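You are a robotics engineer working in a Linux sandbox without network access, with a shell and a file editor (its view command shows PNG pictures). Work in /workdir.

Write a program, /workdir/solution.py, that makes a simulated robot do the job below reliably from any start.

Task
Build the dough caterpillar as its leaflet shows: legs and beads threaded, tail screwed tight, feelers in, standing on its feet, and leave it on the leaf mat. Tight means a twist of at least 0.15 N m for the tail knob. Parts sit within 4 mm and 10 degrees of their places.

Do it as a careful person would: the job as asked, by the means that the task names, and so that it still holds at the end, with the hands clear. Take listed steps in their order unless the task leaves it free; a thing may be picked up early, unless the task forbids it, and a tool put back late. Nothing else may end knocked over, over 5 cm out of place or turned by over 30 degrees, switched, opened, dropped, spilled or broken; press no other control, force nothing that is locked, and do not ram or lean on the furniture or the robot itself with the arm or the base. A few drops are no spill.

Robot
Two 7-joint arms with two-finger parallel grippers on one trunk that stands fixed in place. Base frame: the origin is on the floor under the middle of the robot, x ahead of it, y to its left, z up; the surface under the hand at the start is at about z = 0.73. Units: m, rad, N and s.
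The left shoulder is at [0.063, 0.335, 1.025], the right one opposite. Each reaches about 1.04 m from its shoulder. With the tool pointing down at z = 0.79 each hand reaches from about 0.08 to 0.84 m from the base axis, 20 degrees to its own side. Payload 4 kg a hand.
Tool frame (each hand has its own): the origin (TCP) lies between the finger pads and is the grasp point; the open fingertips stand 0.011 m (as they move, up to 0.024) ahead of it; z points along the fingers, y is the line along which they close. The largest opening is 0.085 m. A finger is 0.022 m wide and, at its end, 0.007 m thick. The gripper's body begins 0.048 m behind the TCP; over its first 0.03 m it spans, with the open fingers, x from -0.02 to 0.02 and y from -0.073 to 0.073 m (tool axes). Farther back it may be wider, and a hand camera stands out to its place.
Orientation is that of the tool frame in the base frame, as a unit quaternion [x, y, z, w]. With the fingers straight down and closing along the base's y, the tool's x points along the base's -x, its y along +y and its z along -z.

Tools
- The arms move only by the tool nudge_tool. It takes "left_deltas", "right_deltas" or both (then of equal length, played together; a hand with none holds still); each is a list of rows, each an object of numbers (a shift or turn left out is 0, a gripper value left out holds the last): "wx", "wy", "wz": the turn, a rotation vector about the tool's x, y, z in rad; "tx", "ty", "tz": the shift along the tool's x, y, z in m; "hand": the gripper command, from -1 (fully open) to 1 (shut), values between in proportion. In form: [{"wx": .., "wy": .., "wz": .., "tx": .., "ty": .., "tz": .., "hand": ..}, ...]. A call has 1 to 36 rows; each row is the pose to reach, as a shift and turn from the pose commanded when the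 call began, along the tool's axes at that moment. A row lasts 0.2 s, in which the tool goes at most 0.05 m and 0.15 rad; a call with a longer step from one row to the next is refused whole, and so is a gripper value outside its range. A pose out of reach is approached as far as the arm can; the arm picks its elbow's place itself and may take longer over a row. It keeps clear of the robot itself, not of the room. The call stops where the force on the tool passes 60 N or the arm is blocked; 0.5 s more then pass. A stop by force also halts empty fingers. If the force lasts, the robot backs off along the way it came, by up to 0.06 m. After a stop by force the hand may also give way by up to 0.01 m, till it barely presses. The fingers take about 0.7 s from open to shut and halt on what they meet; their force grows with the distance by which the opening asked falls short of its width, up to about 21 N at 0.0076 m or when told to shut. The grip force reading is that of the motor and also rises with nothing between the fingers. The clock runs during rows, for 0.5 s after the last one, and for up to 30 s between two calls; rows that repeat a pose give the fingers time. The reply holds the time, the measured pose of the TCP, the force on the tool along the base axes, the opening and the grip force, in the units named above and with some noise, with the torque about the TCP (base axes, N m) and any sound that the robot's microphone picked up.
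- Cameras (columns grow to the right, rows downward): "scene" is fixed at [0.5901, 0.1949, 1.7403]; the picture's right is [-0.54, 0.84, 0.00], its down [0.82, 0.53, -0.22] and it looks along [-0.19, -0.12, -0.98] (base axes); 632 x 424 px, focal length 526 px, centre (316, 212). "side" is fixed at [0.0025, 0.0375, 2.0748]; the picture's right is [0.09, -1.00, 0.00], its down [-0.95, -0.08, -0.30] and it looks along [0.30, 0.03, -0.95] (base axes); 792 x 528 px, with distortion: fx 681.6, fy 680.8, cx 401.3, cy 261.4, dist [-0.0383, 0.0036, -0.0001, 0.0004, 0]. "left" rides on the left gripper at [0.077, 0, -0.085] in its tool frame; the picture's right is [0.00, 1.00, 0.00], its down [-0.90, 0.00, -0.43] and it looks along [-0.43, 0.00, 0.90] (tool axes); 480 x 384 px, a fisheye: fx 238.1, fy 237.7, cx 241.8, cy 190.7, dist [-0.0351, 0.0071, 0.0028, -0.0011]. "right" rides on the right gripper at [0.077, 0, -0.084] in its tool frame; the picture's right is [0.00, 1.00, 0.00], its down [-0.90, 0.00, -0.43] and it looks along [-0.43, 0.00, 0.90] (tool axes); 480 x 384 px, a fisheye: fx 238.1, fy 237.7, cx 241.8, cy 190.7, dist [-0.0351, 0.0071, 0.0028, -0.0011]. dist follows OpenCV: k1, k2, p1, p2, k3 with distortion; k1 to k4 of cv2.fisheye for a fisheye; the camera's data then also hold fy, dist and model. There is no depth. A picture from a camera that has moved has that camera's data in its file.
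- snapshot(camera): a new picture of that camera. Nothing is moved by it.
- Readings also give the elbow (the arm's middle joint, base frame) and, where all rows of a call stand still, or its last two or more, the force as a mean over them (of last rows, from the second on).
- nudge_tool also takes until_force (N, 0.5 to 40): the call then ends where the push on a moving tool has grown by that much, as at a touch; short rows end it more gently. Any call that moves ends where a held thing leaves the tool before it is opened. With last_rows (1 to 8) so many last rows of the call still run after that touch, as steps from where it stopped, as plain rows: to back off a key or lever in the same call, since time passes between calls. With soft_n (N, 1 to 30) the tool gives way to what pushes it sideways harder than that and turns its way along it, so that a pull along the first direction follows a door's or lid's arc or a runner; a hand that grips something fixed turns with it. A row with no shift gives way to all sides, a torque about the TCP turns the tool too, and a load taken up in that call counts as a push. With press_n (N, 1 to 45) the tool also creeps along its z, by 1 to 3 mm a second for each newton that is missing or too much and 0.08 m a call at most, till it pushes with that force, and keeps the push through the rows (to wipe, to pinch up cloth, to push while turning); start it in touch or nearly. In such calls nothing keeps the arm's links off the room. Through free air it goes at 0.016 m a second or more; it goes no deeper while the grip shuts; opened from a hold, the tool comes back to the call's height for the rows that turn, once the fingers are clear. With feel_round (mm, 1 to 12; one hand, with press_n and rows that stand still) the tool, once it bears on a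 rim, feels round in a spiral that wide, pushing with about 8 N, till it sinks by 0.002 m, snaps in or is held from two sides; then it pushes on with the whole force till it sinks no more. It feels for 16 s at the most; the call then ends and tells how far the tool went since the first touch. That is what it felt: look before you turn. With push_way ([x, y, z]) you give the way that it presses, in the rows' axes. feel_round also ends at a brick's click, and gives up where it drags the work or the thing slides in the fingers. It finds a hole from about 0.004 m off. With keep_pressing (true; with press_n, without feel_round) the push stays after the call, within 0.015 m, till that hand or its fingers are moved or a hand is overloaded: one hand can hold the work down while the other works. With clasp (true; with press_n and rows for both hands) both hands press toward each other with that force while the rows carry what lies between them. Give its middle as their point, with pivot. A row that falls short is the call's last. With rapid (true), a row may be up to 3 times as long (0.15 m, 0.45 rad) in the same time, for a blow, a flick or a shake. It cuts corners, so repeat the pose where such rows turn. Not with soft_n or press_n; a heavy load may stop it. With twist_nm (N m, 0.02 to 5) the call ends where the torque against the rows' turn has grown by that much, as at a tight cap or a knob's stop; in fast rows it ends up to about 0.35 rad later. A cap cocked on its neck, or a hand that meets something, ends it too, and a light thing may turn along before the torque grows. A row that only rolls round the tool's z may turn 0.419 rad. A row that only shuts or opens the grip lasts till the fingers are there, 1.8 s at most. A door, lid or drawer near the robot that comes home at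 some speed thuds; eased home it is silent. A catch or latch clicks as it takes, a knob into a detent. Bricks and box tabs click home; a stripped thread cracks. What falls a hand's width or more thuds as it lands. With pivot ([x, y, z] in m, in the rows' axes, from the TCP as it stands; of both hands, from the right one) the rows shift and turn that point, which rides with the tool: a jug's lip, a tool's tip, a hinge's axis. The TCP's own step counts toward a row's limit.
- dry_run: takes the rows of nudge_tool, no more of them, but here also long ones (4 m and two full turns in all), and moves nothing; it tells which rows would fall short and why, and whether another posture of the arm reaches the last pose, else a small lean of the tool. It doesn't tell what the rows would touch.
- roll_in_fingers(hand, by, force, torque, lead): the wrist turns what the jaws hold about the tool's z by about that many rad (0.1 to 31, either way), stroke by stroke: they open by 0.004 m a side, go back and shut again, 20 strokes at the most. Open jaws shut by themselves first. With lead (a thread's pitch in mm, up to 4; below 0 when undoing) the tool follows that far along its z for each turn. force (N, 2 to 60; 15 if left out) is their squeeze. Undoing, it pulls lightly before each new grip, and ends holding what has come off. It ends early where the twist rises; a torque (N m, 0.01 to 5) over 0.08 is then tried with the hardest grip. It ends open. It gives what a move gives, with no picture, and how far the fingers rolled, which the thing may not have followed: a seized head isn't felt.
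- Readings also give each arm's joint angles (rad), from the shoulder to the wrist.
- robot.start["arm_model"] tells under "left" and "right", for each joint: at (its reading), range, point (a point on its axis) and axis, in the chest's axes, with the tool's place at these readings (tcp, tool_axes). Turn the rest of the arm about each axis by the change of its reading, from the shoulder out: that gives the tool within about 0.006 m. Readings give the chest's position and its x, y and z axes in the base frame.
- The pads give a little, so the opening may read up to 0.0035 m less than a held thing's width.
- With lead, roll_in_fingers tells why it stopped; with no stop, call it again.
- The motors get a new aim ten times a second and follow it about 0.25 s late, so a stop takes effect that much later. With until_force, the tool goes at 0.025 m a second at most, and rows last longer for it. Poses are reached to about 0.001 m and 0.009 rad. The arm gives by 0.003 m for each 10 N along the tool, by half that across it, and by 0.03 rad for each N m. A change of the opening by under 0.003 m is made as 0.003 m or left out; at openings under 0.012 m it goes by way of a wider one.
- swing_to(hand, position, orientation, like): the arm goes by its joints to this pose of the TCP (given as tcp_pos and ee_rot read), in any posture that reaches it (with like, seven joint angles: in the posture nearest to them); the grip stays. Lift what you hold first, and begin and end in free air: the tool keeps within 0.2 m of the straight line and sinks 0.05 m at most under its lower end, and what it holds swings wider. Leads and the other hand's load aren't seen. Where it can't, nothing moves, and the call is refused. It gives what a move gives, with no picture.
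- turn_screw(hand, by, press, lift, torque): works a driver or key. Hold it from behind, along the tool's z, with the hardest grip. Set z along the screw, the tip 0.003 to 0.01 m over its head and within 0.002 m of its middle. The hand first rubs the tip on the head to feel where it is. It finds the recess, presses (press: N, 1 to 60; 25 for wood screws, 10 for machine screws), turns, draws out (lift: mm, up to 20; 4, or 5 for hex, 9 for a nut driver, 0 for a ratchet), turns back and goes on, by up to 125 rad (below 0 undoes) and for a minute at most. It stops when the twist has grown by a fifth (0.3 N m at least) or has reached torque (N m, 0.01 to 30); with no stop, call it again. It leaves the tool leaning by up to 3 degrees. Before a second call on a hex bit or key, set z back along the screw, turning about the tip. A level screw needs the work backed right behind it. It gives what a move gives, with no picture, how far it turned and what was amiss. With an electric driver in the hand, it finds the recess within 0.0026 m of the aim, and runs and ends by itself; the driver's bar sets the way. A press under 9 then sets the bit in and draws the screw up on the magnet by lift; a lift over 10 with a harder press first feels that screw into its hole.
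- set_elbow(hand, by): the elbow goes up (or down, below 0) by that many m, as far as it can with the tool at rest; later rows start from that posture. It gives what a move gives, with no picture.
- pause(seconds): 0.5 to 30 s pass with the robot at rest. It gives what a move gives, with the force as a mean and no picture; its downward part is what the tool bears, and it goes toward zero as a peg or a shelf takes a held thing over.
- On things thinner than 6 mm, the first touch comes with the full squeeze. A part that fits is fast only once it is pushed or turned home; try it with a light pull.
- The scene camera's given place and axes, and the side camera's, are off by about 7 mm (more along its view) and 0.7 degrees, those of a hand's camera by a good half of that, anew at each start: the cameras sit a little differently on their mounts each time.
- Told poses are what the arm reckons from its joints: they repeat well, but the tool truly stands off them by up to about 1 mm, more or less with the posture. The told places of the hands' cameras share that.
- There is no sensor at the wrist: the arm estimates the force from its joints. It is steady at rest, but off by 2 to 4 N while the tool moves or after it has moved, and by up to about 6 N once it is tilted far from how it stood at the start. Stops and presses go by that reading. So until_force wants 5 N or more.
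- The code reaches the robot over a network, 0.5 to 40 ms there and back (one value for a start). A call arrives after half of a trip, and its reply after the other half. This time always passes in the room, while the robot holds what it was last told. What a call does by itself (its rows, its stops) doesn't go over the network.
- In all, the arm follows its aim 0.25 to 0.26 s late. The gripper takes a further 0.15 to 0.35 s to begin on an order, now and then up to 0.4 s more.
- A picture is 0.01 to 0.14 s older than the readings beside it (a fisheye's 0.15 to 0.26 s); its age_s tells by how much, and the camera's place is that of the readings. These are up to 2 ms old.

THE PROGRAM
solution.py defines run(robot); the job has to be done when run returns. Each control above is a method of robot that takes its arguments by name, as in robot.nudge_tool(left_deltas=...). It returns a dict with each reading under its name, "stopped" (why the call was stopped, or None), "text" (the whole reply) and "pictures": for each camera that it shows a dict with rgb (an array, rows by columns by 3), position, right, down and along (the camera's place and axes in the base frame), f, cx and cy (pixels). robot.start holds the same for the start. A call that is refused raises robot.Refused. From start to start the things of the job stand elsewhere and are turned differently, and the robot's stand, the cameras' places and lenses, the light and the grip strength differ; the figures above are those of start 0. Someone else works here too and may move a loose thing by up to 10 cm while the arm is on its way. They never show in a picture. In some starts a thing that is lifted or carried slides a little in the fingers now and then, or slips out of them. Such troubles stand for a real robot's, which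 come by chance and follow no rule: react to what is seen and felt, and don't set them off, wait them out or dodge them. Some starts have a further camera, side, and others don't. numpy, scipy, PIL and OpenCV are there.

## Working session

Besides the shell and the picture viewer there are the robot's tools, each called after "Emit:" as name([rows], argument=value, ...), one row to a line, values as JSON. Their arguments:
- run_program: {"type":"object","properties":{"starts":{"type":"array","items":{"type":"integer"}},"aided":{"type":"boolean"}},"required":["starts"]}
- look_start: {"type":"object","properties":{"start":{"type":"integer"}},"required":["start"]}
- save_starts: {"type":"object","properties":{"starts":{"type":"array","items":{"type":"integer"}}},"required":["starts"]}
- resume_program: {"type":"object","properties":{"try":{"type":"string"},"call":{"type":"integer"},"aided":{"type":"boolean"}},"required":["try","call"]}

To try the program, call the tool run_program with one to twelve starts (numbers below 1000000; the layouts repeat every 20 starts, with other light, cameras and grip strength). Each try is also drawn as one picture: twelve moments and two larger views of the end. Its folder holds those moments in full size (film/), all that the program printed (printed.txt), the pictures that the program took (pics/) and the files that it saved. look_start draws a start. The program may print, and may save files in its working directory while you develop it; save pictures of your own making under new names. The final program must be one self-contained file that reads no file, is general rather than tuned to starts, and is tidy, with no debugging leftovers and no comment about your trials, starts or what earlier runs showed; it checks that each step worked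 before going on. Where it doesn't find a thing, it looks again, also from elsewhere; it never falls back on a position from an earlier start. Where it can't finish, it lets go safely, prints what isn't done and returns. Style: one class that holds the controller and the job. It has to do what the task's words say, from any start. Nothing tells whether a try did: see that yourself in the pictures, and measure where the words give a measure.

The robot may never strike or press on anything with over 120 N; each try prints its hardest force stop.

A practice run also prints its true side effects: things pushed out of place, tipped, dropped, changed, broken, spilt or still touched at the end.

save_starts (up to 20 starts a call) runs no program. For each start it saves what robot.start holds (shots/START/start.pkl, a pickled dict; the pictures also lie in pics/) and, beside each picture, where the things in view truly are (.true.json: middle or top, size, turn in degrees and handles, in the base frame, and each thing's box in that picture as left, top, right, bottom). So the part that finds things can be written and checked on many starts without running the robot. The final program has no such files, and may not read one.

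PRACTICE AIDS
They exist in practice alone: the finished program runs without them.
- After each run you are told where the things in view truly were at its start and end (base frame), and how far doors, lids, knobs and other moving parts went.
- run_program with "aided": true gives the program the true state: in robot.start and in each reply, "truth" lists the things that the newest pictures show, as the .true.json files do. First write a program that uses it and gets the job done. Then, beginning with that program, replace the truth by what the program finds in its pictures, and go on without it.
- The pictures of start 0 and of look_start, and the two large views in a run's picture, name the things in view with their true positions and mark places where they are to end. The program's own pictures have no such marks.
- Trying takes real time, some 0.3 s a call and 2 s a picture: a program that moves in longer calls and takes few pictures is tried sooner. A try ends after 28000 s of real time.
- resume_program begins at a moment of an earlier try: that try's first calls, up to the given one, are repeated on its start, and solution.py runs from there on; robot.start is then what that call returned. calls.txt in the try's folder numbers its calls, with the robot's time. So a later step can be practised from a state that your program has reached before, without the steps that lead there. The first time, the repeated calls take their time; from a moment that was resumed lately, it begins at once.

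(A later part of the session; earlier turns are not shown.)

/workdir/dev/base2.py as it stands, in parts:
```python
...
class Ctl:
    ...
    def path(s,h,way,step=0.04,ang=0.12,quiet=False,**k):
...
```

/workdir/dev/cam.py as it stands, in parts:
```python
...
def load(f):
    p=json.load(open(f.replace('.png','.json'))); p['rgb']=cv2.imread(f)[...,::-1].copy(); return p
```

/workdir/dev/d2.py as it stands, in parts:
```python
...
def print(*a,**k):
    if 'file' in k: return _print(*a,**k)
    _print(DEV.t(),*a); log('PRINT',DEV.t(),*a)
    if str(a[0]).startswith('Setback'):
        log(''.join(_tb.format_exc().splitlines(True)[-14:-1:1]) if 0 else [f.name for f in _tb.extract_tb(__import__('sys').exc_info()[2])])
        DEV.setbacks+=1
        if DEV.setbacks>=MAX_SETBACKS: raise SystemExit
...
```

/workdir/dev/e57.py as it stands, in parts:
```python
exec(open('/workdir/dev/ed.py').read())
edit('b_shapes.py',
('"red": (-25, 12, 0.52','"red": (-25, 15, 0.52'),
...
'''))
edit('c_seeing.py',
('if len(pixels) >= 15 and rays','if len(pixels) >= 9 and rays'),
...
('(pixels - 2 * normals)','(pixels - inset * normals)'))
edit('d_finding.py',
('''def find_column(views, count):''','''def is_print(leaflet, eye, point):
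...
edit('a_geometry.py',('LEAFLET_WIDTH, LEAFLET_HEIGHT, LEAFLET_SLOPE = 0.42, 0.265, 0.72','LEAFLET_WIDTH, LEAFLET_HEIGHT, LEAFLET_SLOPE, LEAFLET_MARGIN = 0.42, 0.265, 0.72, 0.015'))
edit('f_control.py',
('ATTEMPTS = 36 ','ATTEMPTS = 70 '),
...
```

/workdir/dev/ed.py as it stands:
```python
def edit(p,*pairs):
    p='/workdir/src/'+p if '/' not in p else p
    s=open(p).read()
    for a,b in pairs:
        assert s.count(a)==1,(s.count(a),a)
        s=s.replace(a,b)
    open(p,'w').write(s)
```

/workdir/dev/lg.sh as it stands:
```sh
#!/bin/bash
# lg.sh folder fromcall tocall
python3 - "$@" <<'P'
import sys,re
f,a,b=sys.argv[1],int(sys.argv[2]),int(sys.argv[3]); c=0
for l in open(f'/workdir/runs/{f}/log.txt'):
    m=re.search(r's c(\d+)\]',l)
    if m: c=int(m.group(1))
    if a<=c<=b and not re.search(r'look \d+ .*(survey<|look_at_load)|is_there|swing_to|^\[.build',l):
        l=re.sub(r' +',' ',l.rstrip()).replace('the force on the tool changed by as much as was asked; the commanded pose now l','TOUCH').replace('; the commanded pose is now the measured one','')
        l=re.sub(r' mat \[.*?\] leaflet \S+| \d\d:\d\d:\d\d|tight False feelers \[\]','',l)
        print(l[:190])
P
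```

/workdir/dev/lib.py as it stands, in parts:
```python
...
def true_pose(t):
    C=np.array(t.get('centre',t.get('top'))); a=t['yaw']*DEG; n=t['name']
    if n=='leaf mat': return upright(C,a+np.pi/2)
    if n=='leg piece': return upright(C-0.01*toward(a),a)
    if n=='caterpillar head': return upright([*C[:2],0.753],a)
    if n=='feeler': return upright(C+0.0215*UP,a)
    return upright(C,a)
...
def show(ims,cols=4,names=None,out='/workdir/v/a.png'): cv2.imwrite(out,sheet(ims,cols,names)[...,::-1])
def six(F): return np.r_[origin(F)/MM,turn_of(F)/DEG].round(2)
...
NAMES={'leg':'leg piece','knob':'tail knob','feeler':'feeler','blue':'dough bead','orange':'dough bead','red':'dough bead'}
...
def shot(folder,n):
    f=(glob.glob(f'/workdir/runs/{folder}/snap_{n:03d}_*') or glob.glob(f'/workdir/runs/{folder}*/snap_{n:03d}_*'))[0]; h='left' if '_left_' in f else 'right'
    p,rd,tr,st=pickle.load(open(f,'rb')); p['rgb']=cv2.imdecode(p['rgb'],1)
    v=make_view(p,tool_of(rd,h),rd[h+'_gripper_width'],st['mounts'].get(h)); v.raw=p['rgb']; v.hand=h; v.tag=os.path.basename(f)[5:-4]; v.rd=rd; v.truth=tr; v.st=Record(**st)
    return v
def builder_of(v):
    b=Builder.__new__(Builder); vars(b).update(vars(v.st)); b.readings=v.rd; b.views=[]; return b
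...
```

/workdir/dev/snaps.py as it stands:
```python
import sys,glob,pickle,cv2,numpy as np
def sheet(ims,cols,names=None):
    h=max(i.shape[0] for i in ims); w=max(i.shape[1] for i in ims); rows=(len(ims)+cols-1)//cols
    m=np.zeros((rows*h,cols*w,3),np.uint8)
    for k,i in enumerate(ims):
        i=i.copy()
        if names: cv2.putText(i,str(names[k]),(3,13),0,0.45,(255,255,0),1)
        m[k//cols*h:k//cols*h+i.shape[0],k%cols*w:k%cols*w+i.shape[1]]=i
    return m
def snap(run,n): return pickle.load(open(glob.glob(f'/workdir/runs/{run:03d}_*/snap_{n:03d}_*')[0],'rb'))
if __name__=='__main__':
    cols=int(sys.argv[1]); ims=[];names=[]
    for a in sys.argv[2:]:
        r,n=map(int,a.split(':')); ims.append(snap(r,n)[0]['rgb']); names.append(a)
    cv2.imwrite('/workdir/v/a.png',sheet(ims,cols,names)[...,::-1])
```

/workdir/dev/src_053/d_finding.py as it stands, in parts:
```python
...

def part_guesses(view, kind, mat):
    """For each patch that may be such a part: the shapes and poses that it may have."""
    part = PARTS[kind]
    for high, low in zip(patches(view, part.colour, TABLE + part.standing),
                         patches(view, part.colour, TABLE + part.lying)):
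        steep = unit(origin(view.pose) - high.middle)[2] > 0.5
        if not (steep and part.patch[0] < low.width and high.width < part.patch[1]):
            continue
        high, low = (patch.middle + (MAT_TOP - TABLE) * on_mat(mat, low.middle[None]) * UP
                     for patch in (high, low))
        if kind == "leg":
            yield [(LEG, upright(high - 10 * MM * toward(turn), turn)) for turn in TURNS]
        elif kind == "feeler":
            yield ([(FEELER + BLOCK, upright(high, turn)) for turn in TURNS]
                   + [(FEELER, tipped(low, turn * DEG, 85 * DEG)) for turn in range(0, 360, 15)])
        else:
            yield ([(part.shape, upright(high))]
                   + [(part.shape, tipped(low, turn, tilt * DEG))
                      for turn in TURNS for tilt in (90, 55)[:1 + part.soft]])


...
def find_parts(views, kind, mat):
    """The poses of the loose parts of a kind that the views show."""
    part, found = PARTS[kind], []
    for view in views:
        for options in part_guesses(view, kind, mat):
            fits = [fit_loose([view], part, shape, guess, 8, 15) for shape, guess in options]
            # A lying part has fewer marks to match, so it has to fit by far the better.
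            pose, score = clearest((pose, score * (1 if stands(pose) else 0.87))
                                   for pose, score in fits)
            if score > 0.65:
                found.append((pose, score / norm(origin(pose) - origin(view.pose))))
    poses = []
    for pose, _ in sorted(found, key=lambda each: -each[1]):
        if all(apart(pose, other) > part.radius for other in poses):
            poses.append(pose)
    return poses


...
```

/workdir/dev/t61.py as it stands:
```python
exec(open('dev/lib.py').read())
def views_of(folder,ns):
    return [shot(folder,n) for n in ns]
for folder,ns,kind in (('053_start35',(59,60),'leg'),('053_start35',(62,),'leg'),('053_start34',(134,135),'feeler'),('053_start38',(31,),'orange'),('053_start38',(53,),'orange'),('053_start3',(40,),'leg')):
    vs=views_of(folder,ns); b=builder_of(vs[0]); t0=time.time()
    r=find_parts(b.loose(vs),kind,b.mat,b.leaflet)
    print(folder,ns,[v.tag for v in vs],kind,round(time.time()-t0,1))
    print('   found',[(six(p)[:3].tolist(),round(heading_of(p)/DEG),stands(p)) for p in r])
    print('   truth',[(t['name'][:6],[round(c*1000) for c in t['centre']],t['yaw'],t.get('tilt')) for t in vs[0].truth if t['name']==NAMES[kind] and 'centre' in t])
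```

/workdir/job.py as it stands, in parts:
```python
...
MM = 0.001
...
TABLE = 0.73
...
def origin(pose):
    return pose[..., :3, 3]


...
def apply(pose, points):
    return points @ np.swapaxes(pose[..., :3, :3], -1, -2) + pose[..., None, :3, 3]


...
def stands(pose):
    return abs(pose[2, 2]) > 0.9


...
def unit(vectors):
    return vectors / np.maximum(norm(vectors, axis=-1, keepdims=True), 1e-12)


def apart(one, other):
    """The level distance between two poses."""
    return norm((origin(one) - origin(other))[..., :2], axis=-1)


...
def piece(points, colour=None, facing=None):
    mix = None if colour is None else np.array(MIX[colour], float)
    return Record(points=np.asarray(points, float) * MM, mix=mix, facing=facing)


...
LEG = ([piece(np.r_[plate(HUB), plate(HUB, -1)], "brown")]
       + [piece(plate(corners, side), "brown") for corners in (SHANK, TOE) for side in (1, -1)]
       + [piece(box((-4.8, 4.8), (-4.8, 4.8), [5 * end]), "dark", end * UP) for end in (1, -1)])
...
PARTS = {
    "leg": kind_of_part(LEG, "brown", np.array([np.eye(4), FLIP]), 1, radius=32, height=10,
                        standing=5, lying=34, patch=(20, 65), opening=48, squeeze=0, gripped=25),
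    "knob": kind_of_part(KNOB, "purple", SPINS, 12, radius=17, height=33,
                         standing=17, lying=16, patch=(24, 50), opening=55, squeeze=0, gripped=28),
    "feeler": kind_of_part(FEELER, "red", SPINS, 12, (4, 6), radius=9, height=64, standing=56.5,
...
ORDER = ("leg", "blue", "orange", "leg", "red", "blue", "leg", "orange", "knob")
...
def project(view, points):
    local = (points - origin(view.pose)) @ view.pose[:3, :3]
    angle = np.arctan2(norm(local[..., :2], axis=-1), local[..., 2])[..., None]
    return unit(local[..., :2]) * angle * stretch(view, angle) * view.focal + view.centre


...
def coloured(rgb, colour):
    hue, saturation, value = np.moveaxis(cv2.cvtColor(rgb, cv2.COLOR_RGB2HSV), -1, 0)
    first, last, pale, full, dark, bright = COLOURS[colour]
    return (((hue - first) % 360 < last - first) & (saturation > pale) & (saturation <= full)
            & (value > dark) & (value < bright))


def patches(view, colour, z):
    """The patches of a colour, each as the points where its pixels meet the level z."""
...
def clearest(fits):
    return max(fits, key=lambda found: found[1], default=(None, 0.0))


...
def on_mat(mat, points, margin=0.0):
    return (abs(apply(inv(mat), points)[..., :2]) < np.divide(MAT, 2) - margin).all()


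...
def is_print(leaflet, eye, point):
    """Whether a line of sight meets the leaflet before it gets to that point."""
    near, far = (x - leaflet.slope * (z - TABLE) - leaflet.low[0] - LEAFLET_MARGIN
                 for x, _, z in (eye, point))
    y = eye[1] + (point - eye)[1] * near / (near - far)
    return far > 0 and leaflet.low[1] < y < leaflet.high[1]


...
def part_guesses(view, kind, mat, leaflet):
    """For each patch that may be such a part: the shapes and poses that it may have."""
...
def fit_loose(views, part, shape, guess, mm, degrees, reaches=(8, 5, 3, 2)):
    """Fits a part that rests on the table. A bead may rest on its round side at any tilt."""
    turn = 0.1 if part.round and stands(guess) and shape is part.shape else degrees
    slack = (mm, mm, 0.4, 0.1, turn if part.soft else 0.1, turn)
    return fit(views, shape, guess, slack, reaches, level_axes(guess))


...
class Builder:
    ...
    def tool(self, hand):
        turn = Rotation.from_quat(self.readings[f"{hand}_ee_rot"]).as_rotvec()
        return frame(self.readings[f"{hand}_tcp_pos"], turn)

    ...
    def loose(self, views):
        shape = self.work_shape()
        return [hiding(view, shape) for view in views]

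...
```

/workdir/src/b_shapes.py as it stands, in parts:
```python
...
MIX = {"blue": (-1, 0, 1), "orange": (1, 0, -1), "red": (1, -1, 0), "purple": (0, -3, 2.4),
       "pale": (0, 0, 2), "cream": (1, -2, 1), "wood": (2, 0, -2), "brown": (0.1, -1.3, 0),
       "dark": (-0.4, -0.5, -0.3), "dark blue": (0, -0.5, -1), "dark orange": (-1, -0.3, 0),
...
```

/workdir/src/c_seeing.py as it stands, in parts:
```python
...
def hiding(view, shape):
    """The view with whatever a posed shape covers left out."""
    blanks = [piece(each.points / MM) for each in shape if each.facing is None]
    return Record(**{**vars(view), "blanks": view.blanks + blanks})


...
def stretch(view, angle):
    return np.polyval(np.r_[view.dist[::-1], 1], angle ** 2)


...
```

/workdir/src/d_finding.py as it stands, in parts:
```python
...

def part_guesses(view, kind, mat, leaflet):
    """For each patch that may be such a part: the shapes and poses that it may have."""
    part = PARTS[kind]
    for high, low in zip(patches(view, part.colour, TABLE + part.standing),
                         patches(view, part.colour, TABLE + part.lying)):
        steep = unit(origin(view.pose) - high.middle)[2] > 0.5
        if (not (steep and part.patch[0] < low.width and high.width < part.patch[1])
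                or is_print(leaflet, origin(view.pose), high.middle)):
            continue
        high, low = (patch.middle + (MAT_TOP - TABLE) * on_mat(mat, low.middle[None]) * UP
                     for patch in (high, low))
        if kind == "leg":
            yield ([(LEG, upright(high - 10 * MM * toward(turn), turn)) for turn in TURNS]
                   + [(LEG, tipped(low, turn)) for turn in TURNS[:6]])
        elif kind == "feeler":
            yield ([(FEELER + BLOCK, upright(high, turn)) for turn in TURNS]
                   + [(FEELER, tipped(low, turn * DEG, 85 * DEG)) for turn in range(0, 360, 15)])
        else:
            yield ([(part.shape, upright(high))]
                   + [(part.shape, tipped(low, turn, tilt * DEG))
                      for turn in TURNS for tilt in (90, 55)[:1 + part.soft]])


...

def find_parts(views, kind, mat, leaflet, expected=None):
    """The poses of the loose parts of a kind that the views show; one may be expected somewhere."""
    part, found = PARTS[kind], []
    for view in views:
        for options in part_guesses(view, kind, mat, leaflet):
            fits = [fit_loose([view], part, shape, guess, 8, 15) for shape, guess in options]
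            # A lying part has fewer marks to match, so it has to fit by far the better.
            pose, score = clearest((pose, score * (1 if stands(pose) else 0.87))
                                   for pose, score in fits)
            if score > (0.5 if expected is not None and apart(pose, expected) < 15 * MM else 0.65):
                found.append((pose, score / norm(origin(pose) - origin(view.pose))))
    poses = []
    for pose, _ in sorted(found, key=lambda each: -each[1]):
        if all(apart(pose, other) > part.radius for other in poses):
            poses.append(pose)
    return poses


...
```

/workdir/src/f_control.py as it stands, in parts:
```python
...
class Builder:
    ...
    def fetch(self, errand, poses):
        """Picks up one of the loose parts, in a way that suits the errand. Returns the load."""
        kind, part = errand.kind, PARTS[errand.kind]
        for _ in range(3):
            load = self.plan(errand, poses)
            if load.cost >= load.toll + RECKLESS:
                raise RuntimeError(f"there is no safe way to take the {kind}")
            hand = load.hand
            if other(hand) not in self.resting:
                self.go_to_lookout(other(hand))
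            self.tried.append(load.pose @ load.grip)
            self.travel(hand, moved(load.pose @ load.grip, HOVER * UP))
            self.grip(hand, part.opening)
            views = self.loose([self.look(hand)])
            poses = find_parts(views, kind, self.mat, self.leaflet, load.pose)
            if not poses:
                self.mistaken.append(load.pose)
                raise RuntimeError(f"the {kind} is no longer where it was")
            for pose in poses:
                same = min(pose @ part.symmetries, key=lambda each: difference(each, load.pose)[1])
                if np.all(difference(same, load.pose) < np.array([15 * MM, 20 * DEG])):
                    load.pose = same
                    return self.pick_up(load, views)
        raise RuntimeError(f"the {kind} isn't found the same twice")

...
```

```bash
cd /workdir; cat > dev/t63.py <<'E'
exec(open('dev/lib.py').read())
vs=[shot('053_start34',134),shot('053_start34',135),shot('053_start38',31),shot('053_start38',53),shot('053_start3',40),shot('053_start25',46)]
show([v.raw for v in vs],3,[v.tag for v in vs])
b=builder_of(vs[0]); print(b.leaflet, six(b.mat), six(b.body))
for v in b.loose(vs[:2]):
    for p in patches(v,'red',TABLE+0.0075): print(v.hand,p.middle/MM,p.width/MM,len(p.points),is_print(b.leaflet,origin(v.pose),p.middle))
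for v in vs[2:4]: print(six(v.tool))
E
python3 dev/t63.py; dev/lg.sh 053_start38 150 330 | cut -c1-170 | grep -E "plan|find_parts|PRINT|SURVEY"
```

```text
namespace(low=array([ 0.6455, -0.13  ,  0.    ]), high=array([2.   , 0.31 , 0.995]), radius=0.0, slope=0.72) [535.46  41.52 732.     0.     0.    -0.11] [537.17 162.94 765.87  70.11  68.43 -69.12]
left [801.4708 196.847  737.5   ] 15.361643654464185 29 True
left [612.9486 165.4327 737.5   ] 8.772681148065416 12 False
left [878.8088 138.6976 737.5   ] 9.50005109244884 9 True
left [695.3306 108.9438 737.5   ] 10.789153848242785 15 True
left [ 468.9896 -384.4368  737.5   ] 27.507008594711685 41 False
right [ 470.6512 -381.6594  737.5   ] 39.37645712614822 303 False
right [699.5919 -14.0488 737.5   ] 13.603460208661529 26 True
[ 465.6  -229.3   877.3   132.52   76.26  -47.8 ]
[ 464.9  -228.5   877.3   132.5    76.34  -48.51]
 find_parts orange 1 views: []
PRINT [276s c153] Setback: the orange is no longer where it was.
SURVEY [288s c161] count 2 body [492.61 103.77 752.84] 0.0 squared False  next ['setting up the head']
SURVEY [291s c165] count 2 body [492.61 103.77 752.84] 0.0 squared True  next ['threading the legs and beads']
 find_parts orange 2 views: [([432.3, 305.5], 0, 'up'), ([462.0, -235.4], 0, 'up')]
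 plan orange right cost 4.9 toll 0.0 from [ 461.95 -235.42] heading -90 lean 40 to [ 492.61 103.77 1024.84] heading 0
 plan orange right cost 1.5 toll 0.0 from [ 589.36 -100.24] heading 90 lean 40 to [ 492.61 103.77 1024.84] heading 90
 plan orange right cost 1.5 toll 0.0 from [484.36 -99.7 ] heading 120 lean 40 to [ 492.61 103.77 1024.84] heading 90
 plan orange right cost 1.6 toll 0.0 from [355.29 80.96] heading 120 lean 40 to [ 492.61 103.77 1024.84] heading 90
 plan orange left cost 2.4 toll 1.6 from [432.33 305.49] heading -60 lean 0 to [355.29 80.96 823. ] heading -90
 plan orange left cost 2.4 toll 1.6 from [432.33 305.49] heading -60 lean 0 to [355.29 80.96 823. ] heading -90
 plan orange left cost 2.4 toll 1.6 from [432.33 305.49] heading -60 lean 0 to [355.29 80.96 823. ] heading -90
 find_parts orange 1 views: [([432.9, 304.4], 0, 'up')]
SURVEY [351s c192] count 2 body [492.61 103.77 752.84] 0.0 squared True  next ['threading the legs and beads']
 find_parts orange 2 views: [([462.1, -235.3], 0, 'up'), ([355.4, 82.9], 0, 'up')]
 plan orange right cost 1.6 toll 0.0 from [355.41 82.89] heading 120 lean 40 to [ 492.61 103.77 1024.84] heading 90
 plan orange right cost 1.6 toll 0.0 from [355.41 82.89] heading 120 lean 40 to [ 492.61 103.77 1024.84] heading 90
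 find_parts orange 1 views: [([355.1, 82.0], 0, 'up')]
PRINT [373s c206] Setback: the right hand doesn't get hold of its part.
SURVEY [384s c214] count 2 body [492.61 103.77 752.84] 0.0 squared False  next ['setting up the head']
SURVEY [388s c218] count 2 body [492.61 103.77 752.84] 0.0 squared True  next ['threading the legs and beads']
 find_parts orange 2 views: [([461.7, -235.7], 0, 'up'), ([354.5, 82.2], 0, 'up')]
 plan orange right cost 1.7 toll 0.0 from [ 461.69 -235.73] heading 150 lean 40 to [ 492.61 103.77 1024.84] heading 90
 plan orange right cost 1.7 toll 0.0 from [ 461.69 -235.73] heading 150 lean 40 to [ 492.61 103.77 1024.84] heading 90
 find_parts orange 1 views: [([461.8, -235.6], 0, 'up')]
PRINT [411s c232] Setback: the right hand doesn't get hold of its part.
SURVEY [426s c241] count 2 body [492.61 103.77 752.84] 0.0 squared False  next ['setting up the head']
SURVEY [428s c245] count 2 body [492.61 103.77 752.84] 0.0 squared True  next ['threading the legs and beads']
 find_parts orange 2 views: [([461.2, -235.5], 0, 'up'), ([354.3, 82.3], 0, 'up')]
 plan orange right cost 1.9 toll 0.0 from [ 461.16 -235.5 ] heading -120 lean 40 to [ 492.61 103.77 1024.84] heading 0
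 plan orange right cost 1.9 toll 0.0 from [ 461.16 -235.5 ] heading -120 lean 40 to [ 492.61 103.77 1024.84] heading 0
 find_parts orange 1 views: []
PRINT [443s c249] Setback: the orange is no longer where it was.
SURVEY [456s c257] count 2 body [492.61 103.77 752.84] 0.0 squared False  next ['setting up the head']
SURVEY [459s c261] count 2 body [492.61 103.77 752.84] 0.0 squared True  next ['threading the legs and beads']
 find_parts orange 2 views: [([461.9, -235.6], 0, 'up'), ([354.4, 82.5], 0, 'up')]
 plan orange right cost 1.9 toll 0.0 from [354.39 82.47] heading 30 lean 40 to [ 492.61 103.77 1024.84] heading 0
 plan orange right cost 1.9 toll 0.0 from [354.39 82.47] heading 30 lean 40 to [ 492.61 103.77 1024.84] heading 0
 find_parts orange 1 views: [([356.1, 82.2], 0, 'up')]
SURVEY [531s c303] count 3 body [492.47 103.95 752.84] 0.0 squared True  next ['threading the legs and beads']
 find_parts leg 2 views: [([320.8, -209.9], 27, 'up'), ([361.4, 309.5], 171, 'up')]
 plan leg left cost 4.5 toll 0.0 from [361.44 309.49] heading 171 lean 40 to [ 492.47 103.95 1011.84] heading 0 high
 plan leg right cost 1.9 toll 0.0 from [ 589.36 -100.24] heading -0 lean 40 to [ 492.47 103.95 1011.84] heading 0
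 plan leg right cost 13.5 toll 0.0 from [484.36 -99.7 ] heading -0 lean 40 to [ 492.47 103.95 1011.84] heading 0 high
 plan leg right cost 1.9 toll 0.0 from [355.29 80.96] heading -0 lean 40 to [ 492.47 103.95 1011.84] heading 0
 plan leg left cost 3.2 toll 1.9 from [361.44 309.49] heading 171 lean 0 to [355.29 80.96 810. ] heading -0
 plan leg left cost 3.2 toll 1.9 from [361.44 309.49] heading 171 lean 0 to [355.29 80.96 810. ] heading -0
 plan leg left cost 3.2 toll 1.9 from [361.44 309.49] heading 171 lean 0 to [355.29 80.96 810. ] heading -0
 find_parts leg 1 views: [([361.9, 308.4], 170, 'up')]
```

View /workdir/v/a.png

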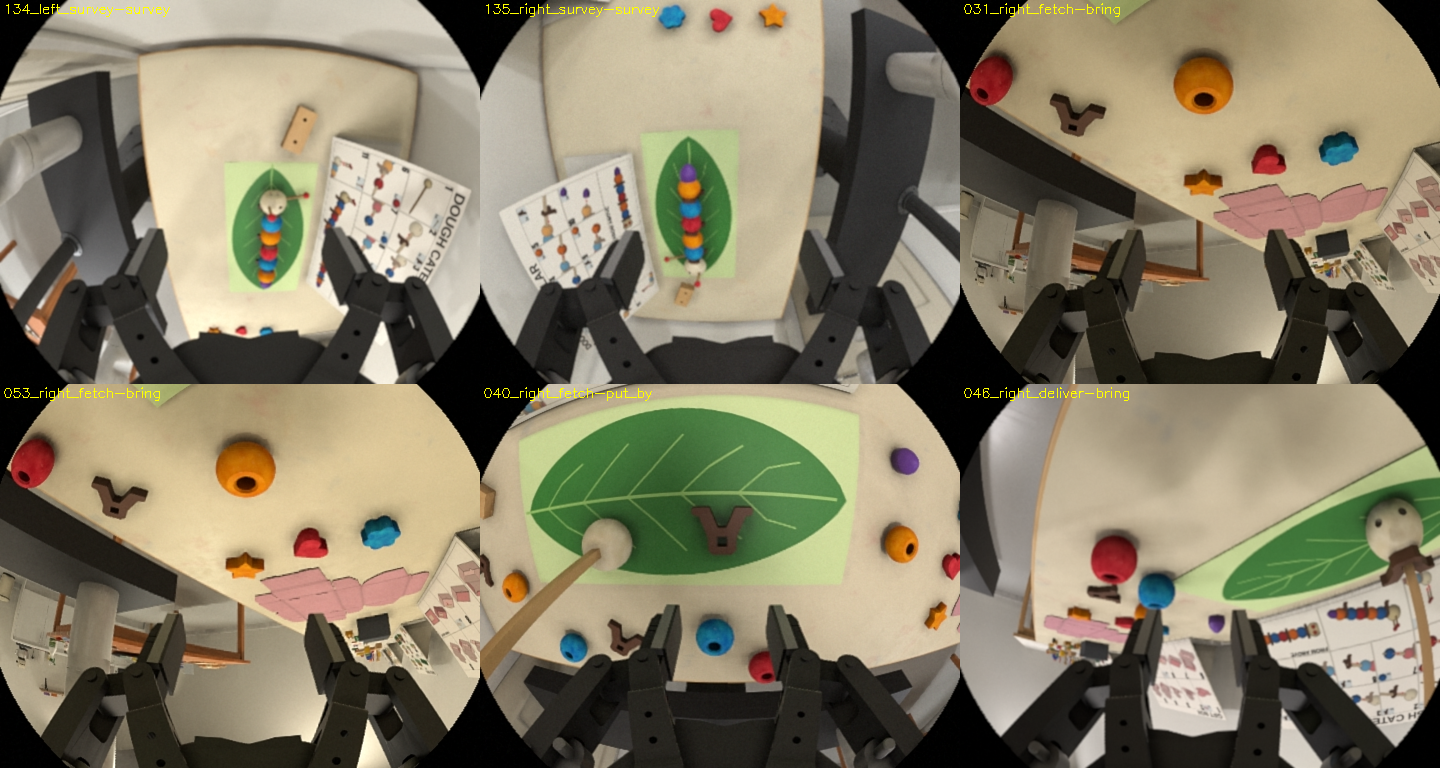

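```bash
cd /workdir; cat > dev/t63.py <<'E'
exec(open('dev/lib.py').read())
v=shot('053_start38',31); b=builder_of(v); w=b.loose([v])[0]
for z in (0.018,0.022):
    for p in patches(w,'orange',TABLE+z): print(p.middle/MM,p.width/MM,len(p.points),is_print(b.leaflet,origin(v.pose),p.middle),unit(origin(v.pose)-p.middle)[2])
print(six(v.pose), cv2.cvtColor(v.rgb,cv2.COLOR_RGB2HSV)[70,243], v.rgb[70,243])
m=coloured(v.rgb,'orange')
ims=[np.dstack([m*255]*3).astype('u1')]
v=shot('053_start34',134); b=builder_of(v); w=b.loose([v])[0]
for o in part_guesses(w,'feeler',b.mat,b.leaflet):
    fits=[fit_loose([w],PARTS['feeler'],s,g,8,15) for s,g in o]
    p,s=clearest(fits); print(six(o[0][1])[:3],six(p),s)
print(origin(v.pose))
show(ims)
E
python3 dev/t63.py
```

```text
[ 473.7862 -230.4193  748.    ] 26.434166655075057 982 False 0.7988731601927228
[ 377.4385 -379.9088  748.    ] 36.319596559507936 580 False 0.44657913420170653
[ 475.0587 -227.6896  752.    ] 25.688036320535033 982 False 0.7988731601927637
[ 381.4305 -372.9596  752.    ] 35.29444025006545 580 False 0.4465791342016753
[ 518.87 -133.71  889.71  111.63  -30.12  -18.9 ] [34.3912  0.9894  0.8118] [0.8118 0.469  0.0086]
[597.51 190.03 788.5 ] [610.09 165.13 739.5   -8.61  84.69   9.39] 0.7100021042790609
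[671.1  139.57 786.5 ] [695.86 105.92 737.51 -77.05  57.45  84.08] 0.7531024193762339
[0.4683 0.396  1.1968]
```

```bash
cd /workdir; cat > dev/t63.py <<'E'
exec(open('dev/lib.py').read())
v=shot('053_start38',31); b=builder_of(v); w=b.loose([v])[0]
m=coloured(v.rgb,'orange')
a=np.dstack([m*255]*3).astype('u1'); c=a.copy()
for blank in w.blanks: cv2.fillConvexPoly(c, cv2.convexHull(project(w, blank.points).astype(np.int32)), (80,0,0))
hsv=cv2.cvtColor(v.rgb,cv2.COLOR_RGB2HSV)
for y in range(58,115,6): print(y,hsv[y,220],hsv[y,232],hsv[y,262])
v2=shot('053_start34',134)
big=cv2.resize(v2.raw[150:260,240:380],(480,384),interpolation=cv2.INTER_CUBIC)
show([a,c,big],3)
E
python3 dev/t63.py
```

```text
58 [34.8931  0.0783  0.5841] [31.8791  0.6287  0.3748] [35.5197  0.1717  0.4622]
64 [35.1104  0.1497  0.5229] [35.7647  0.9927  0.6322] [28.6707  0.7212  0.5041]
70 [34.0649  0.9273  0.6425] [35.9002  0.9591  0.787 ] [32.9416  0.9911  0.6981]
76 [33.8497  0.9694  0.7436] [36.7324  0.9589  0.8925] [35.6794  0.9903  0.818 ]
82 [33.9198  0.9805  0.8145] [35.9504  0.9485  0.9367] [36.3146  0.9808  0.9165]
88 [34.348   0.9798  0.9025] [35.4407  0.9746  0.9617] [37.2001  0.9665  0.9913]
94 [34.7375  0.9648  0.9622] [34.6638  0.8571  1.0996] [37.1138  0.9684  1.0451]
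100 [34.7985  0.8786  0.9772] [35.4277  0.9168  0.9208] [35.6814  0.9278  1.1175]
106 [30.4982  0.0569  1.0801] [35.1361  0.8791  1.0892] [32.992   0.7447  1.0808]
112 [89.6968  0.0074  1.0612] [29.5528  0.3479  1.0841] [94.8922  0.0027  1.0649]
```

View /workdir/v/a.png

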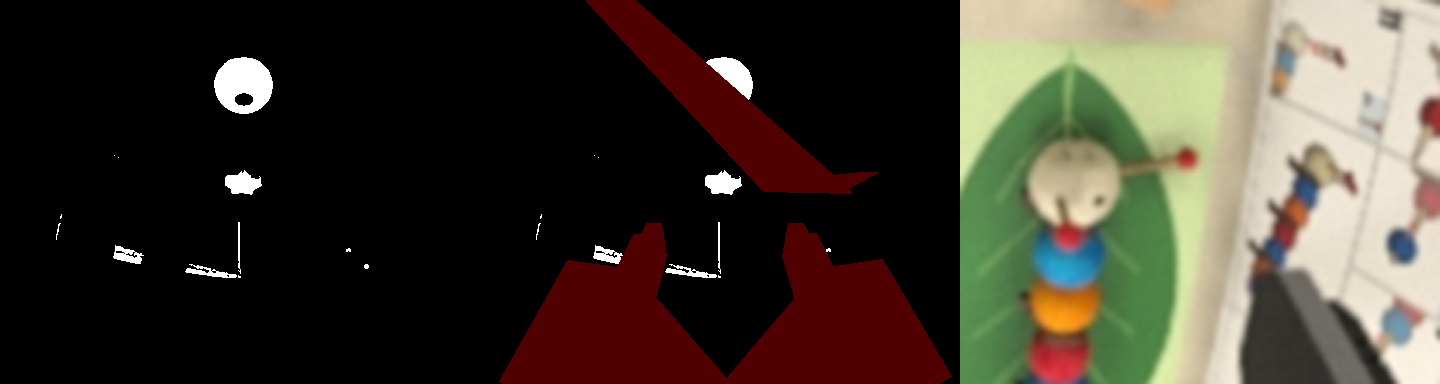

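```bash
cd /workdir; cat > dev/e58.py <<'E'
exec(open('/workdir/dev/ed.py').read())
edit('c_seeing.py',
('''    blanks = [piece(each.points / MM) for each in shape if each.facing is None]
''','''    blanks = [piece(each.points / MM) for each in shape
              if each.facing is None and apply(inv(view.pose), each.points)[:, 2].max() > 0]
'''),
('''    return np.polyval(np.r_[view.dist[::-1], 1], angle ** 2)''',
'''    return np.polyval(np.r_[view.dist[::-1], 1], np.minimum(angle, np.pi / 2) ** 2)'''))
edit('d_finding.py',
('''def part_guesses(view, kind, mat, leaflet):''','''def part_guesses(view, kind, mat):'''),
('''        if (not (steep and part.patch[0] < low.width and high.width < part.patch[1])
                or is_print(leaflet, origin(view.pose), high.middle)):
''','''        if not (steep and part.patch[0] < low.width and high.width < part.patch[1]):
'''),
('''        for options in part_guesses(view, kind, mat, leaflet):''','''        for options in part_guesses(view, kind, mat):'''),
('''            if score > (0.5 if expected is not None and apart(pose, expected) < 15 * MM else 0.65):
''','''            enough = 0.5 if expected is not None and apart(pose, expected) < 15 * MM else 0.65
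            if score > enough and not is_print(leaflet, origin(view.pose), origin(pose)):
'''))
E
python3 dev/e58.py; python3 dev/t61.py | grep -v truth
cat > dev/t64.py <<'E'
exec(open('dev/lib.py').read())
# scores of all candidates in survey + hover views, against truth
rows=[]
for folder in sorted(glob.glob('runs/053_start*')):
    folder=os.path.basename(folder)
    fs=sorted(glob.glob(f'runs/{folder}/snap_*survey-*'))[::9]+sorted(glob.glob(f'runs/{folder}/snap_*search*'))+sorted(glob.glob(f'runs/{folder}/snap_*_fetch-*'))[::2]
    for f in fs:
        n=int(os.path.basename(f)[5:8]); v=shot(folder,n)
        if v.st.mat is None or v.st.body is None or not v.truth: continue
        b=builder_of(v); w=b.loose([v])[0]
        for kind,part in PARTS.items():
            for options in part_guesses(w,kind,b.mat):
                fits=[fit_loose([w],part,s,g,8,15) for s,g in options]
                pose,score=clearest((p,s*(1 if stands(p) else 0.87)) for p,s in fits)
                if score<0.4 or is_print(b.leaflet,origin(w.pose),origin(pose)): continue
                t=min((t for t in v.truth if 'centre' in t),key=lambda t:norm(np.array(t['centre'])[:2]-pose[:2,3]))
                d=norm(np.array(t['centre'])[:2]-pose[:2,3]); ok=t['name']==NAMES[kind] and d<0.025
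                rows.append((folder,n,'hover' if 'fetch' in f else 'far',kind,round(score,2),stands(pose),ok,t['name'],round(d*1000),(origin(pose)/MM).round().tolist()))
pickle.dump(rows,open('v/t64.pkl','wb'))
for r in rows:
    if (not r[6] and r[4]>0.48): print('FALSE',r)
for kind in PARTS:
    for w in('far','hover'):
        s=[r[4] for r in rows if r[6] and r[3]==kind and r[2]==w]; print(kind,w,len(s),np.percentile(s,(0,5,20,50)))
E
timeout 560 python3 dev/t64.py | cut -c1-170 | tail -70
```

```text
053_start35 (59, 60) ['059_left_survey-survey', '060_right_survey-survey'] leg 2.0
   found [([353.29, -226.56, 764.0], 27, np.False_), ([352.15, 127.67, 735.0], -33, np.True_)]
053_start35 (62,) ['062_right_survey-survey'] leg 0.7
   found [([353.13, -226.45, 764.0], -154, np.False_), ([353.16, 123.23, 735.0], -34, np.True_)]
053_start34 (134, 135) ['134_left_survey-survey', '135_right_survey-survey'] feeler 2.2
   found []
053_start38 (31,) ['031_right_fetch-bring'] orange 0.1
   found [([461.59, -236.1, 748.07], 0, np.True_)]
053_start38 (53,) ['053_right_fetch-bring'] orange 0.2
   found [([461.22, -236.1, 748.05], 0, np.True_)]
053_start3 (40,) ['040_right_fetch-put_by'] leg 0.5
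   found []
FALSE ('053_start27', 57, 'far', 'leg', np.float64(0.52), np.True_, np.False_, 'leg piece', 140, [531.0, -36.0, 737.0])
FALSE ('053_start27', 75, 'far', 'blue', np.float64(0.71), np.False_, False, 'heart', 92, [558.0, -391.0, 752.0])
FALSE ('053_start27', 45, 'hover', 'blue', np.float64(0.49), np.False_, False, 'flower', 5, [560.0, -390.0, 752.0])
FALSE ('053_start3', 18, 'far', 'blue', np.float64(0.66), np.False_, False, 'heart', 92, [558.0, -391.0, 752.0])
FALSE ('053_start3', 59, 'far', 'blue', np.float64(0.66), np.False_, False, 'heart', 92, [558.0, -392.0, 752.0])
FALSE ('053_start3', 59, 'far', 'red', np.float64(0.5), np.False_, False, 'heart', 8, [474.0, -378.0, 752.0])
FALSE ('053_start3', 11, 'hover', 'blue', np.float64(0.62), np.False_, False, 'flower', 19, [544.0, -384.0, 752.0])
FALSE ('053_start3', 40, 'hover', 'leg', np.float64(0.55), np.True_, False, 'feeler', 12, [571.0, 322.0, 735.0])
FALSE ('053_start3', 40, 'hover', 'red', np.float64(0.65), np.True_, False, 'heart', 11, [474.0, -375.0, 748.0])
FALSE ('053_start34', 28, 'far', 'blue', np.float64(0.71), np.False_, False, 'heart', 92, [558.0, -390.0, 752.0])
FALSE ('053_start34', 85, 'far', 'blue', np.float64(0.68), np.False_, False, 'heart', 92, [558.0, -391.0, 752.0])
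FALSE ('053_start34', 135, 'far', 'blue', np.float64(0.71), np.False_, False, 'heart', 92, [559.0, -391.0, 752.0])
FALSE ('053_start34', 135, 'far', 'red', np.float64(0.5), np.False_, False, 'heart', 9, [474.0, -377.0, 752.0])
FALSE ('053_start35', 24, 'far', 'blue', np.float64(0.66), np.False_, False, 'flower', 2, [559.0, -393.0, 752.0])
FALSE ('053_start35', 24, 'far', 'red', np.float64(0.5), np.False_, False, 'heart', 7, [473.0, -380.0, 752.0])
FALSE ('053_start35', 62, 'far', 'blue', np.float64(0.67), np.False_, False, 'flower', 2, [558.0, -393.0, 752.0])
FALSE ('053_start35', 62, 'far', 'red', np.float64(0.49), np.False_, False, 'heart', 7, [473.0, -380.0, 752.0])
FALSE ('053_start35', 56, 'hover', 'blue', np.float64(0.55), np.False_, False, 'flower', 16, [551.0, -382.0, 752.0])
FALSE ('053_start36', 23, 'far', 'blue', np.float64(0.64), np.False_, False, 'heart', 92, [558.0, -392.0, 752.0])
FALSE ('053_start36', 69, 'far', 'leg', np.float64(0.59), np.True_, False, 'feeler', 58, [533.0, 254.0, 737.0])
FALSE ('053_start36', 69, 'far', 'blue', np.float64(0.63), np.False_, False, 'heart', 91, [558.0, -392.0, 752.0])
FALSE ('053_start36', 85, 'hover', 'leg', np.float64(0.5), np.False_, False, 'dough bead', 90, [249.0, 56.0, 764.0])
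FALSE ('053_start37', 23, 'far', 'blue', np.float64(0.65), np.False_, False, 'heart', 91, [558.0, -393.0, 752.0])
FALSE ('053_start37', 81, 'far', 'blue', np.float64(0.65), np.False_, False, 'heart', 91, [558.0, -391.0, 752.0])
FALSE ('053_start37', 81, 'far', 'blue', np.float64(0.57), np.False_, False, 'feeler block', 19, [523.0, 326.0, 752.0])
FALSE ('053_start37', 81, 'far', 'blue', np.float64(0.54), np.False_, False, 'feeler', 44, [488.0, 325.0, 752.0])
FALSE ('053_start37', 81, 'far', 'red', np.float64(0.5), np.False_, False, 'heart', 8, [473.0, -378.0, 752.0])
FALSE ('053_start38', 28, 'far', 'blue', np.float64(0.68), np.False_, False, 'heart', 92, [558.0, -391.0, 752.0])
FALSE ('053_start38', 28, 'far', 'red', np.float64(0.49), np.False_, False, 'heart', 8, [473.0, -378.0, 752.0])
FALSE ('053_start38', 57, 'far', 'blue', np.float64(0.66), np.False_, False, 'heart', 92, [558.0, -391.0, 752.0])
FALSE ('053_start38', 57, 'far', 'red', np.float64(0.5), np.False_, False, 'heart', 8, [473.0, -378.0, 752.0])
FALSE ('053_start38', 97, 'far', 'blue', np.float64(0.58), np.False_, np.False_, 'dough bead', 167, [523.0, -80.0, 754.0])
FALSE ('053_start38', 97, 'far', 'blue', np.float64(0.52), np.False_, np.False_, 'dough bead', 155, [489.0, -83.0, 754.0])
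FALSE ('053_start38', 116, 'far', 'blue', np.float64(0.66), np.False_, False, 'heart', 91, [558.0, -390.0, 752.0])
FALSE ('053_start38', 29, 'hover', 'red', np.float64(0.62), np.False_, False, 'heart', 21, [485.0, -373.0, 752.0])
FALSE ('053_start38', 99, 'hover', 'blue', np.float64(0.66), np.False_, False, 'heart', 83, [550.0, -387.0, 752.0])
FALSE ('053_start39', 23, 'far', 'blue', np.float64(0.65), np.False_, False, 'heart', 91, [558.0, -391.0, 752.0])
FALSE ('053_start39', 23, 'far', 'red', np.float64(0.5), np.False_, False, 'heart', 9, [473.0, -377.0, 752.0])
FALSE ('053_start39', 69, 'far', 'blue', np.float64(0.66), np.False_, False, 'heart', 92, [559.0, -391.0, 752.0])
FALSE ('053_start39', 69, 'far', 'red', np.float64(0.49), np.False_, False, 'heart', 8, [473.0, -378.0, 752.0])
FALSE ('053_start39', 56, 'hover', 'blue', np.float64(0.63), np.True_, False, 'heart', 87, [554.0, -388.0, 748.0])
FALSE ('053_start6', 28, 'far', 'blue', np.float64(0.67), np.False_, False, 'heart', 91, [558.0, -391.0, 752.0])
FALSE ('053_start6', 28, 'far', 'red', np.float64(0.49), np.False_, False, 'heart', 9, [474.0, -377.0, 752.0])
FALSE ('053_start6', 81, 'far', 'leg', np.float64(0.62), np.True_, False, 'feeler', 26, [532.0, 291.0, 735.0])
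FALSE ('053_start6', 81, 'far', 'blue', np.float64(0.66), np.False_, False, 'heart', 92, [558.0, -391.0, 752.0])
FALSE ('053_start6', 81, 'far', 'blue', np.float64(0.61), np.False_, False, 'feeler block', 40, [521.0, 323.0, 752.0])
FALSE ('053_start6', 81, 'far', 'blue', np.float64(0.54), np.False_, False, 'feeler', 72, [488.0, 324.0, 752.0])
FALSE ('053_start6', 81, 'far', 'red', np.float64(0.49), np.False_, False, 'heart', 9, [474.0, -377.0, 752.0])
FALSE ('053_start9', 24, 'far', 'blue', np.float64(0.64), np.False_, False, 'heart', 92, [558.0, -391.0, 752.0])
FALSE ('053_start9', 24, 'far', 'red', np.float64(0.5), np.False_, False, 'heart', 9, [474.0, -378.0, 752.0])
FALSE ('053_start9', 88, 'far', 'blue', np.float64(0.66), np.False_, False, 'heart', 92, [559.0, -390.0, 752.0])
FALSE ('053_start9', 88, 'far', 'red', np.float64(0.49), np.False_, False, 'heart', 9, [474.0, -378.0, 752.0])
FALSE ('053_start9', 67, 'far', 'blue', np.float64(0.59), np.False_, False, 'heart', 93, [560.0, -383.0, 752.0])
FALSE ('053_start9', 98, 'far', 'blue', np.float64(0.52), np.False_, False, 'heart', 94, [561.0, -382.0, 752.0])
FALSE ('053_start9', 98, 'far', 'orange', np.float64(0.49), np.False_, False, 'heart', 89, [378.0, -376.0, 752.0])
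FALSE ('053_start9', 98, 'far', 'orange', np.float64(0.52), np.False_, False, 'leg piece', 199, [364.0, -62.0, 752.0])
FALSE ('053_start9', 11, 'hover', 'blue', np.float64(0.64), np.False_, False, 'flower', 12, [552.0, -387.0, 752.0])
FALSE ('053_start9', 99, 'hover', 'blue', np.float64(0.5), np.False_, False, 'flower', 5, [562.0, -390.0, 752.0])
leg far 66 [0.72 0.74 0.79 0.82]
leg hover 52 [0.59   0.7455 0.81   0.835 ]
knob far 39 [0.72  0.778 0.912 0.96 ]
knob hover 14 [0.87   0.9025 0.936  0.955 ]
feeler far 62 [0.54 0.79 0.87 0.89]
feeler hover 13 [0.88  0.88  0.924 0.94 ]
blue far 50 [0.84 0.86 0.89 0.93]
blue hover 50 [0.86 0.89 0.91 0.93]
orange far 62 [0.79   0.8405 0.89   0.925 ]
orange hover 34 [0.89   0.9065 0.93   0.94  ]
red far 31 [0.82  0.875 0.9   0.96 ]
red hover 37 [0.83  0.856 0.89  0.93 ]
```

```bash
cd /workdir; python3 - <<'E'
import pickle
rows=pickle.load(open('v/t64.pkl','rb'))
for r in rows:
    if r[6] and (not r[5] or r[4]<0.75): print(r)
E
cat > dev/t65.py <<'E'
exec(open('dev/lib.py').read())
import copy
def with_mix(m):
    L=copy.deepcopy(LEG)
    for p in L[:5]: p.mix=np.array(m,float)
    return L
mixes=[(0.1,-1.3,0),(0.5,-1.7,0),(0.8,-2,0),(0.8,-2.4,0.3)]
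shapes=[with_mix(m) for m in mixes]; part=PARTS['leg']; res=[]
for folder in sorted(glob.glob('runs/053_start*')):
    folder=os.path.basename(folder)
    for f in sorted(glob.glob(f'runs/{folder}/snap_*_fetch-*'))+sorted(glob.glob(f'runs/{folder}/snap_*_pick_up-*')):
        n=int(os.path.basename(f)[5:8]); v=shot(folder,n); c=v.st.count
        if c>=9 or ORDER[c]!='leg' or not v.truth: continue
        b=builder_of(v); w=b.loose([v])
        ts=[t for t in v.truth if t['name']=='leg piece' and 'centre' in t and not t.get('tilt')]
        if not ts: continue
        t=min(ts,key=lambda t:norm(np.array(t['centre'])[:2]-v.tool[:2,3])); P=true_pose(t)
        if apart(P,v.tool)>0.04: continue
        row=[]
        for S in shapes:
            p,s=fit_loose(w,part,S,P,2,8,(8,5,3,2,2)); row.append(np.r_[s,six(inv(P)@p)[[0,1,5]]])
        res.append(row)
        if on_mat(b.mat,origin(P)[None]): print(folder,n,v.tag[4:20],np.array(row)[:,0])
res=np.array(res); print(len(res)); print(res.mean(0)); print(res.std(0)); print(res[:,:,0].min(0))
E
python3 dev/t65.py
```

```text
('053_start27', 28, 'far', 'leg', np.float64(0.73), np.True_, np.True_, 'leg piece', 9, [481.0, -291.0, 735.0])
('053_start27', 28, 'far', 'leg', np.float64(0.74), np.True_, np.True_, 'leg piece', 11, [375.0, 300.0, 735.0])
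('053_start27', 75, 'far', 'leg', np.float64(0.72), np.True_, np.True_, 'leg piece', 11, [375.0, 300.0, 735.0])
('053_start3', 40, 'hover', 'leg', np.float64(0.59), np.True_, np.True_, 'leg piece', 10, [488.0, -17.0, 737.0])
('053_start34', 60, 'far', 'orange', np.float64(0.79), np.False_, np.True_, 'dough bead', 7, [538.0, -268.0, 752.0])
('053_start35', 62, 'far', 'leg', np.float64(0.82), np.False_, np.True_, 'leg piece', 2, [353.0, -226.0, 764.0])
('053_start35', 83, 'hover', 'leg', np.float64(0.7), np.False_, np.True_, 'leg piece', 1, [354.0, -225.0, 764.0])
('053_start36', 39, 'far', 'leg', np.float64(0.73), np.True_, np.True_, 'leg piece', 10, [357.0, 337.0, 735.0])
('053_start36', 39, 'far', 'leg', np.float64(0.74), np.True_, np.True_, 'leg piece', 9, [328.0, -203.0, 735.0])
('053_start38', 53, 'hover', 'red', np.float64(0.84), np.False_, np.True_, 'dough bead', 4, [327.0, -105.0, 752.0])
('053_start39', 23, 'far', 'feeler', np.float64(0.56), np.False_, np.True_, 'feeler', 21, [728.0, 333.0, 738.0])
('053_start39', 69, 'far', 'feeler', np.float64(0.54), np.False_, np.True_, 'feeler', 21, [727.0, 333.0, 738.0])
('053_start39', 89, 'far', 'knob', np.float64(0.72), np.True_, np.True_, 'tail knob', 1, [579.0, -223.0, 747.0])
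('053_start39', 56, 'hover', 'leg', np.float64(0.74), np.True_, np.True_, 'leg piece', 10, [308.0, -209.0, 735.0])
('053_start6', 48, 'far', 'knob', np.float64(0.76), np.False_, np.True_, 'tail knob', 10, [556.0, -224.0, 746.0])
('053_start6', 48, 'far', 'red', np.float64(0.82), np.False_, np.True_, 'dough bead', 2, [312.0, -81.0, 752.0])
053_start3 32 right_fetch-brin [0.8347 0.8397 0.8426 0.8412]
053_start3 40 right_fetch-put_ [0.5902 0.7292 0.7864 0.8036]
053_start3 51 right_fetch-brin [0.853  0.8586 0.8642 0.8606]
053_start3 78 right_fetch-brin [0.7958 0.8444 0.8525 0.8551]
053_start3 33 right_pick_up-fe [0.8895 0.8977 0.9016 0.9007]
053_start3 52 right_pick_up-fe [0.7979 0.8037 0.8131 0.809 ]
053_start3 79 right_pick_up-fe [0.8315 0.8455 0.8633 0.8609]
053_start35 68 right_fetch-brin [0.812  0.8149 0.8171 0.8175]
053_start35 69 right_pick_up-fe [0.797  0.8078 0.8105 0.8009]
053_start9 16 right_fetch-brin [0.8314 0.8371 0.8395 0.8407]
053_start9 17 right_pick_up-fe [0.7734 0.7812 0.7844 0.7843]
85
[[ 0.7809  0.1567  0.0414 -0.014 ]
 [ 0.79    0.1554  0.0421 -0.0154]
 [ 0.795   0.1564  0.042  -0.0146]
 [ 0.7955  0.1534  0.0406 -0.0115]]
[[0.1254 0.7796 0.3755 0.3926]
 [0.1222 0.7816 0.3762 0.3922]
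 [0.1208 0.784  0.3764 0.3883]
 [0.1194 0.7844 0.3764 0.3952]]
[0. 0. 0. 0.]
```

```bash
cd /workdir; cat > dev/e59.py <<'E'
exec(open('/workdir/dev/ed.py').read())
edit('b_shapes.py',('"brown": (0.1, -1.3, 0)','"brown": (0.7, -1.9, 0)'))
edit('d_finding.py',
('''def find_parts(views, kind, mat, leaflet, expected=None):
    """The poses of the loose parts of a kind that the views show; one may be expected somewhere."""
    part, found = PARTS[kind], []
''','''def find_parts(views, kind, mat, leaflet):
    """The poses of the loose parts of a kind that the views show."""
    part, found = PARTS[kind], []
    enough = 0.73 if part.soft else 0.6    # other roundish things can pass for a bead
'''),
('''            enough = 0.5 if expected is not None and apart(pose, expected) < 15 * MM else 0.65
''',''))
edit('f_control.py',('find_parts(views, kind, self.mat, self.leaflet, load.pose)','find_parts(views, kind, self.mat, self.leaflet)'))
E
python3 dev/e59.py; python3 dev/t61.py | grep -v truth;  sed -i 's/r\[4\]>0.48/r[4]>(0.7 if PARTS[r[3]].soft else 0.55)/' dev/t64.py; timeout 500 python3 dev/t64.py | cut -c1-170 | tail -40
```

```text
053_start35 (59, 60) ['059_left_survey-survey', '060_right_survey-survey'] leg 2.0
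   found [([353.32, -226.62, 764.0], 27, np.False_), ([352.13, 127.7, 735.0], -33, np.True_)]
053_start35 (62,) ['062_right_survey-survey'] leg 0.6
   found [([353.16, -226.64, 764.0], 27, np.False_), ([352.87, 122.99, 735.0], -33, np.True_)]
053_start34 (134, 135) ['134_left_survey-survey', '135_right_survey-survey'] feeler 1.9
   found [([610.09, 165.13, 739.5], 12, np.False_)]
053_start38 (31,) ['031_right_fetch-bring'] orange 0.1
   found [([461.59, -236.1, 748.07], 0, np.True_)]
053_start38 (53,) ['053_right_fetch-bring'] orange 0.1
   found [([461.22, -236.1, 748.05], 0, np.True_)]
053_start3 (40,) ['040_right_fetch-put_by'] leg 0.4
   found [([487.66, -16.61, 737.0], 0, np.True_)]
FALSE ('053_start27', 28, 'far', 'blue', np.float64(0.71), np.False_, False, 'heart', 92, [559.0, -391.0, 752.0])
FALSE ('053_start27', 57, 'far', 'leg', np.float64(0.57), np.True_, np.False_, 'leg piece', 140, [530.0, -37.0, 737.0])
FALSE ('053_start27', 75, 'far', 'blue', np.float64(0.71), np.False_, False, 'heart', 92, [558.0, -391.0, 752.0])
FALSE ('053_start34', 28, 'far', 'blue', np.float64(0.71), np.False_, False, 'heart', 92, [558.0, -390.0, 752.0])
FALSE ('053_start34', 135, 'far', 'blue', np.float64(0.71), np.False_, False, 'heart', 92, [559.0, -391.0, 752.0])
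FALSE ('053_start36', 69, 'far', 'leg', np.float64(0.59), np.True_, False, 'feeler', 58, [533.0, 254.0, 737.0])
FALSE ('053_start6', 81, 'far', 'leg', np.float64(0.56), np.True_, False, 'feeler', 26, [532.0, 290.0, 735.0])
leg far 66 [0.72   0.7425 0.79   0.82  ]
leg hover 52 [0.71   0.7755 0.82   0.85  ]
knob far 39 [0.72  0.778 0.912 0.96 ]
knob hover 14 [0.87   0.9025 0.936  0.955 ]
feeler far 62 [0.54 0.79 0.87 0.89]
feeler hover 13 [0.88  0.88  0.924 0.94 ]
blue far 50 [0.84 0.86 0.89 0.93]
blue hover 50 [0.86 0.89 0.91 0.93]
orange far 62 [0.79   0.8405 0.89   0.925 ]
orange hover 34 [0.89   0.9065 0.93   0.94  ]
red far 31 [0.82  0.875 0.9   0.96 ]
red hover 37 [0.83  0.856 0.89  0.93 ]
```

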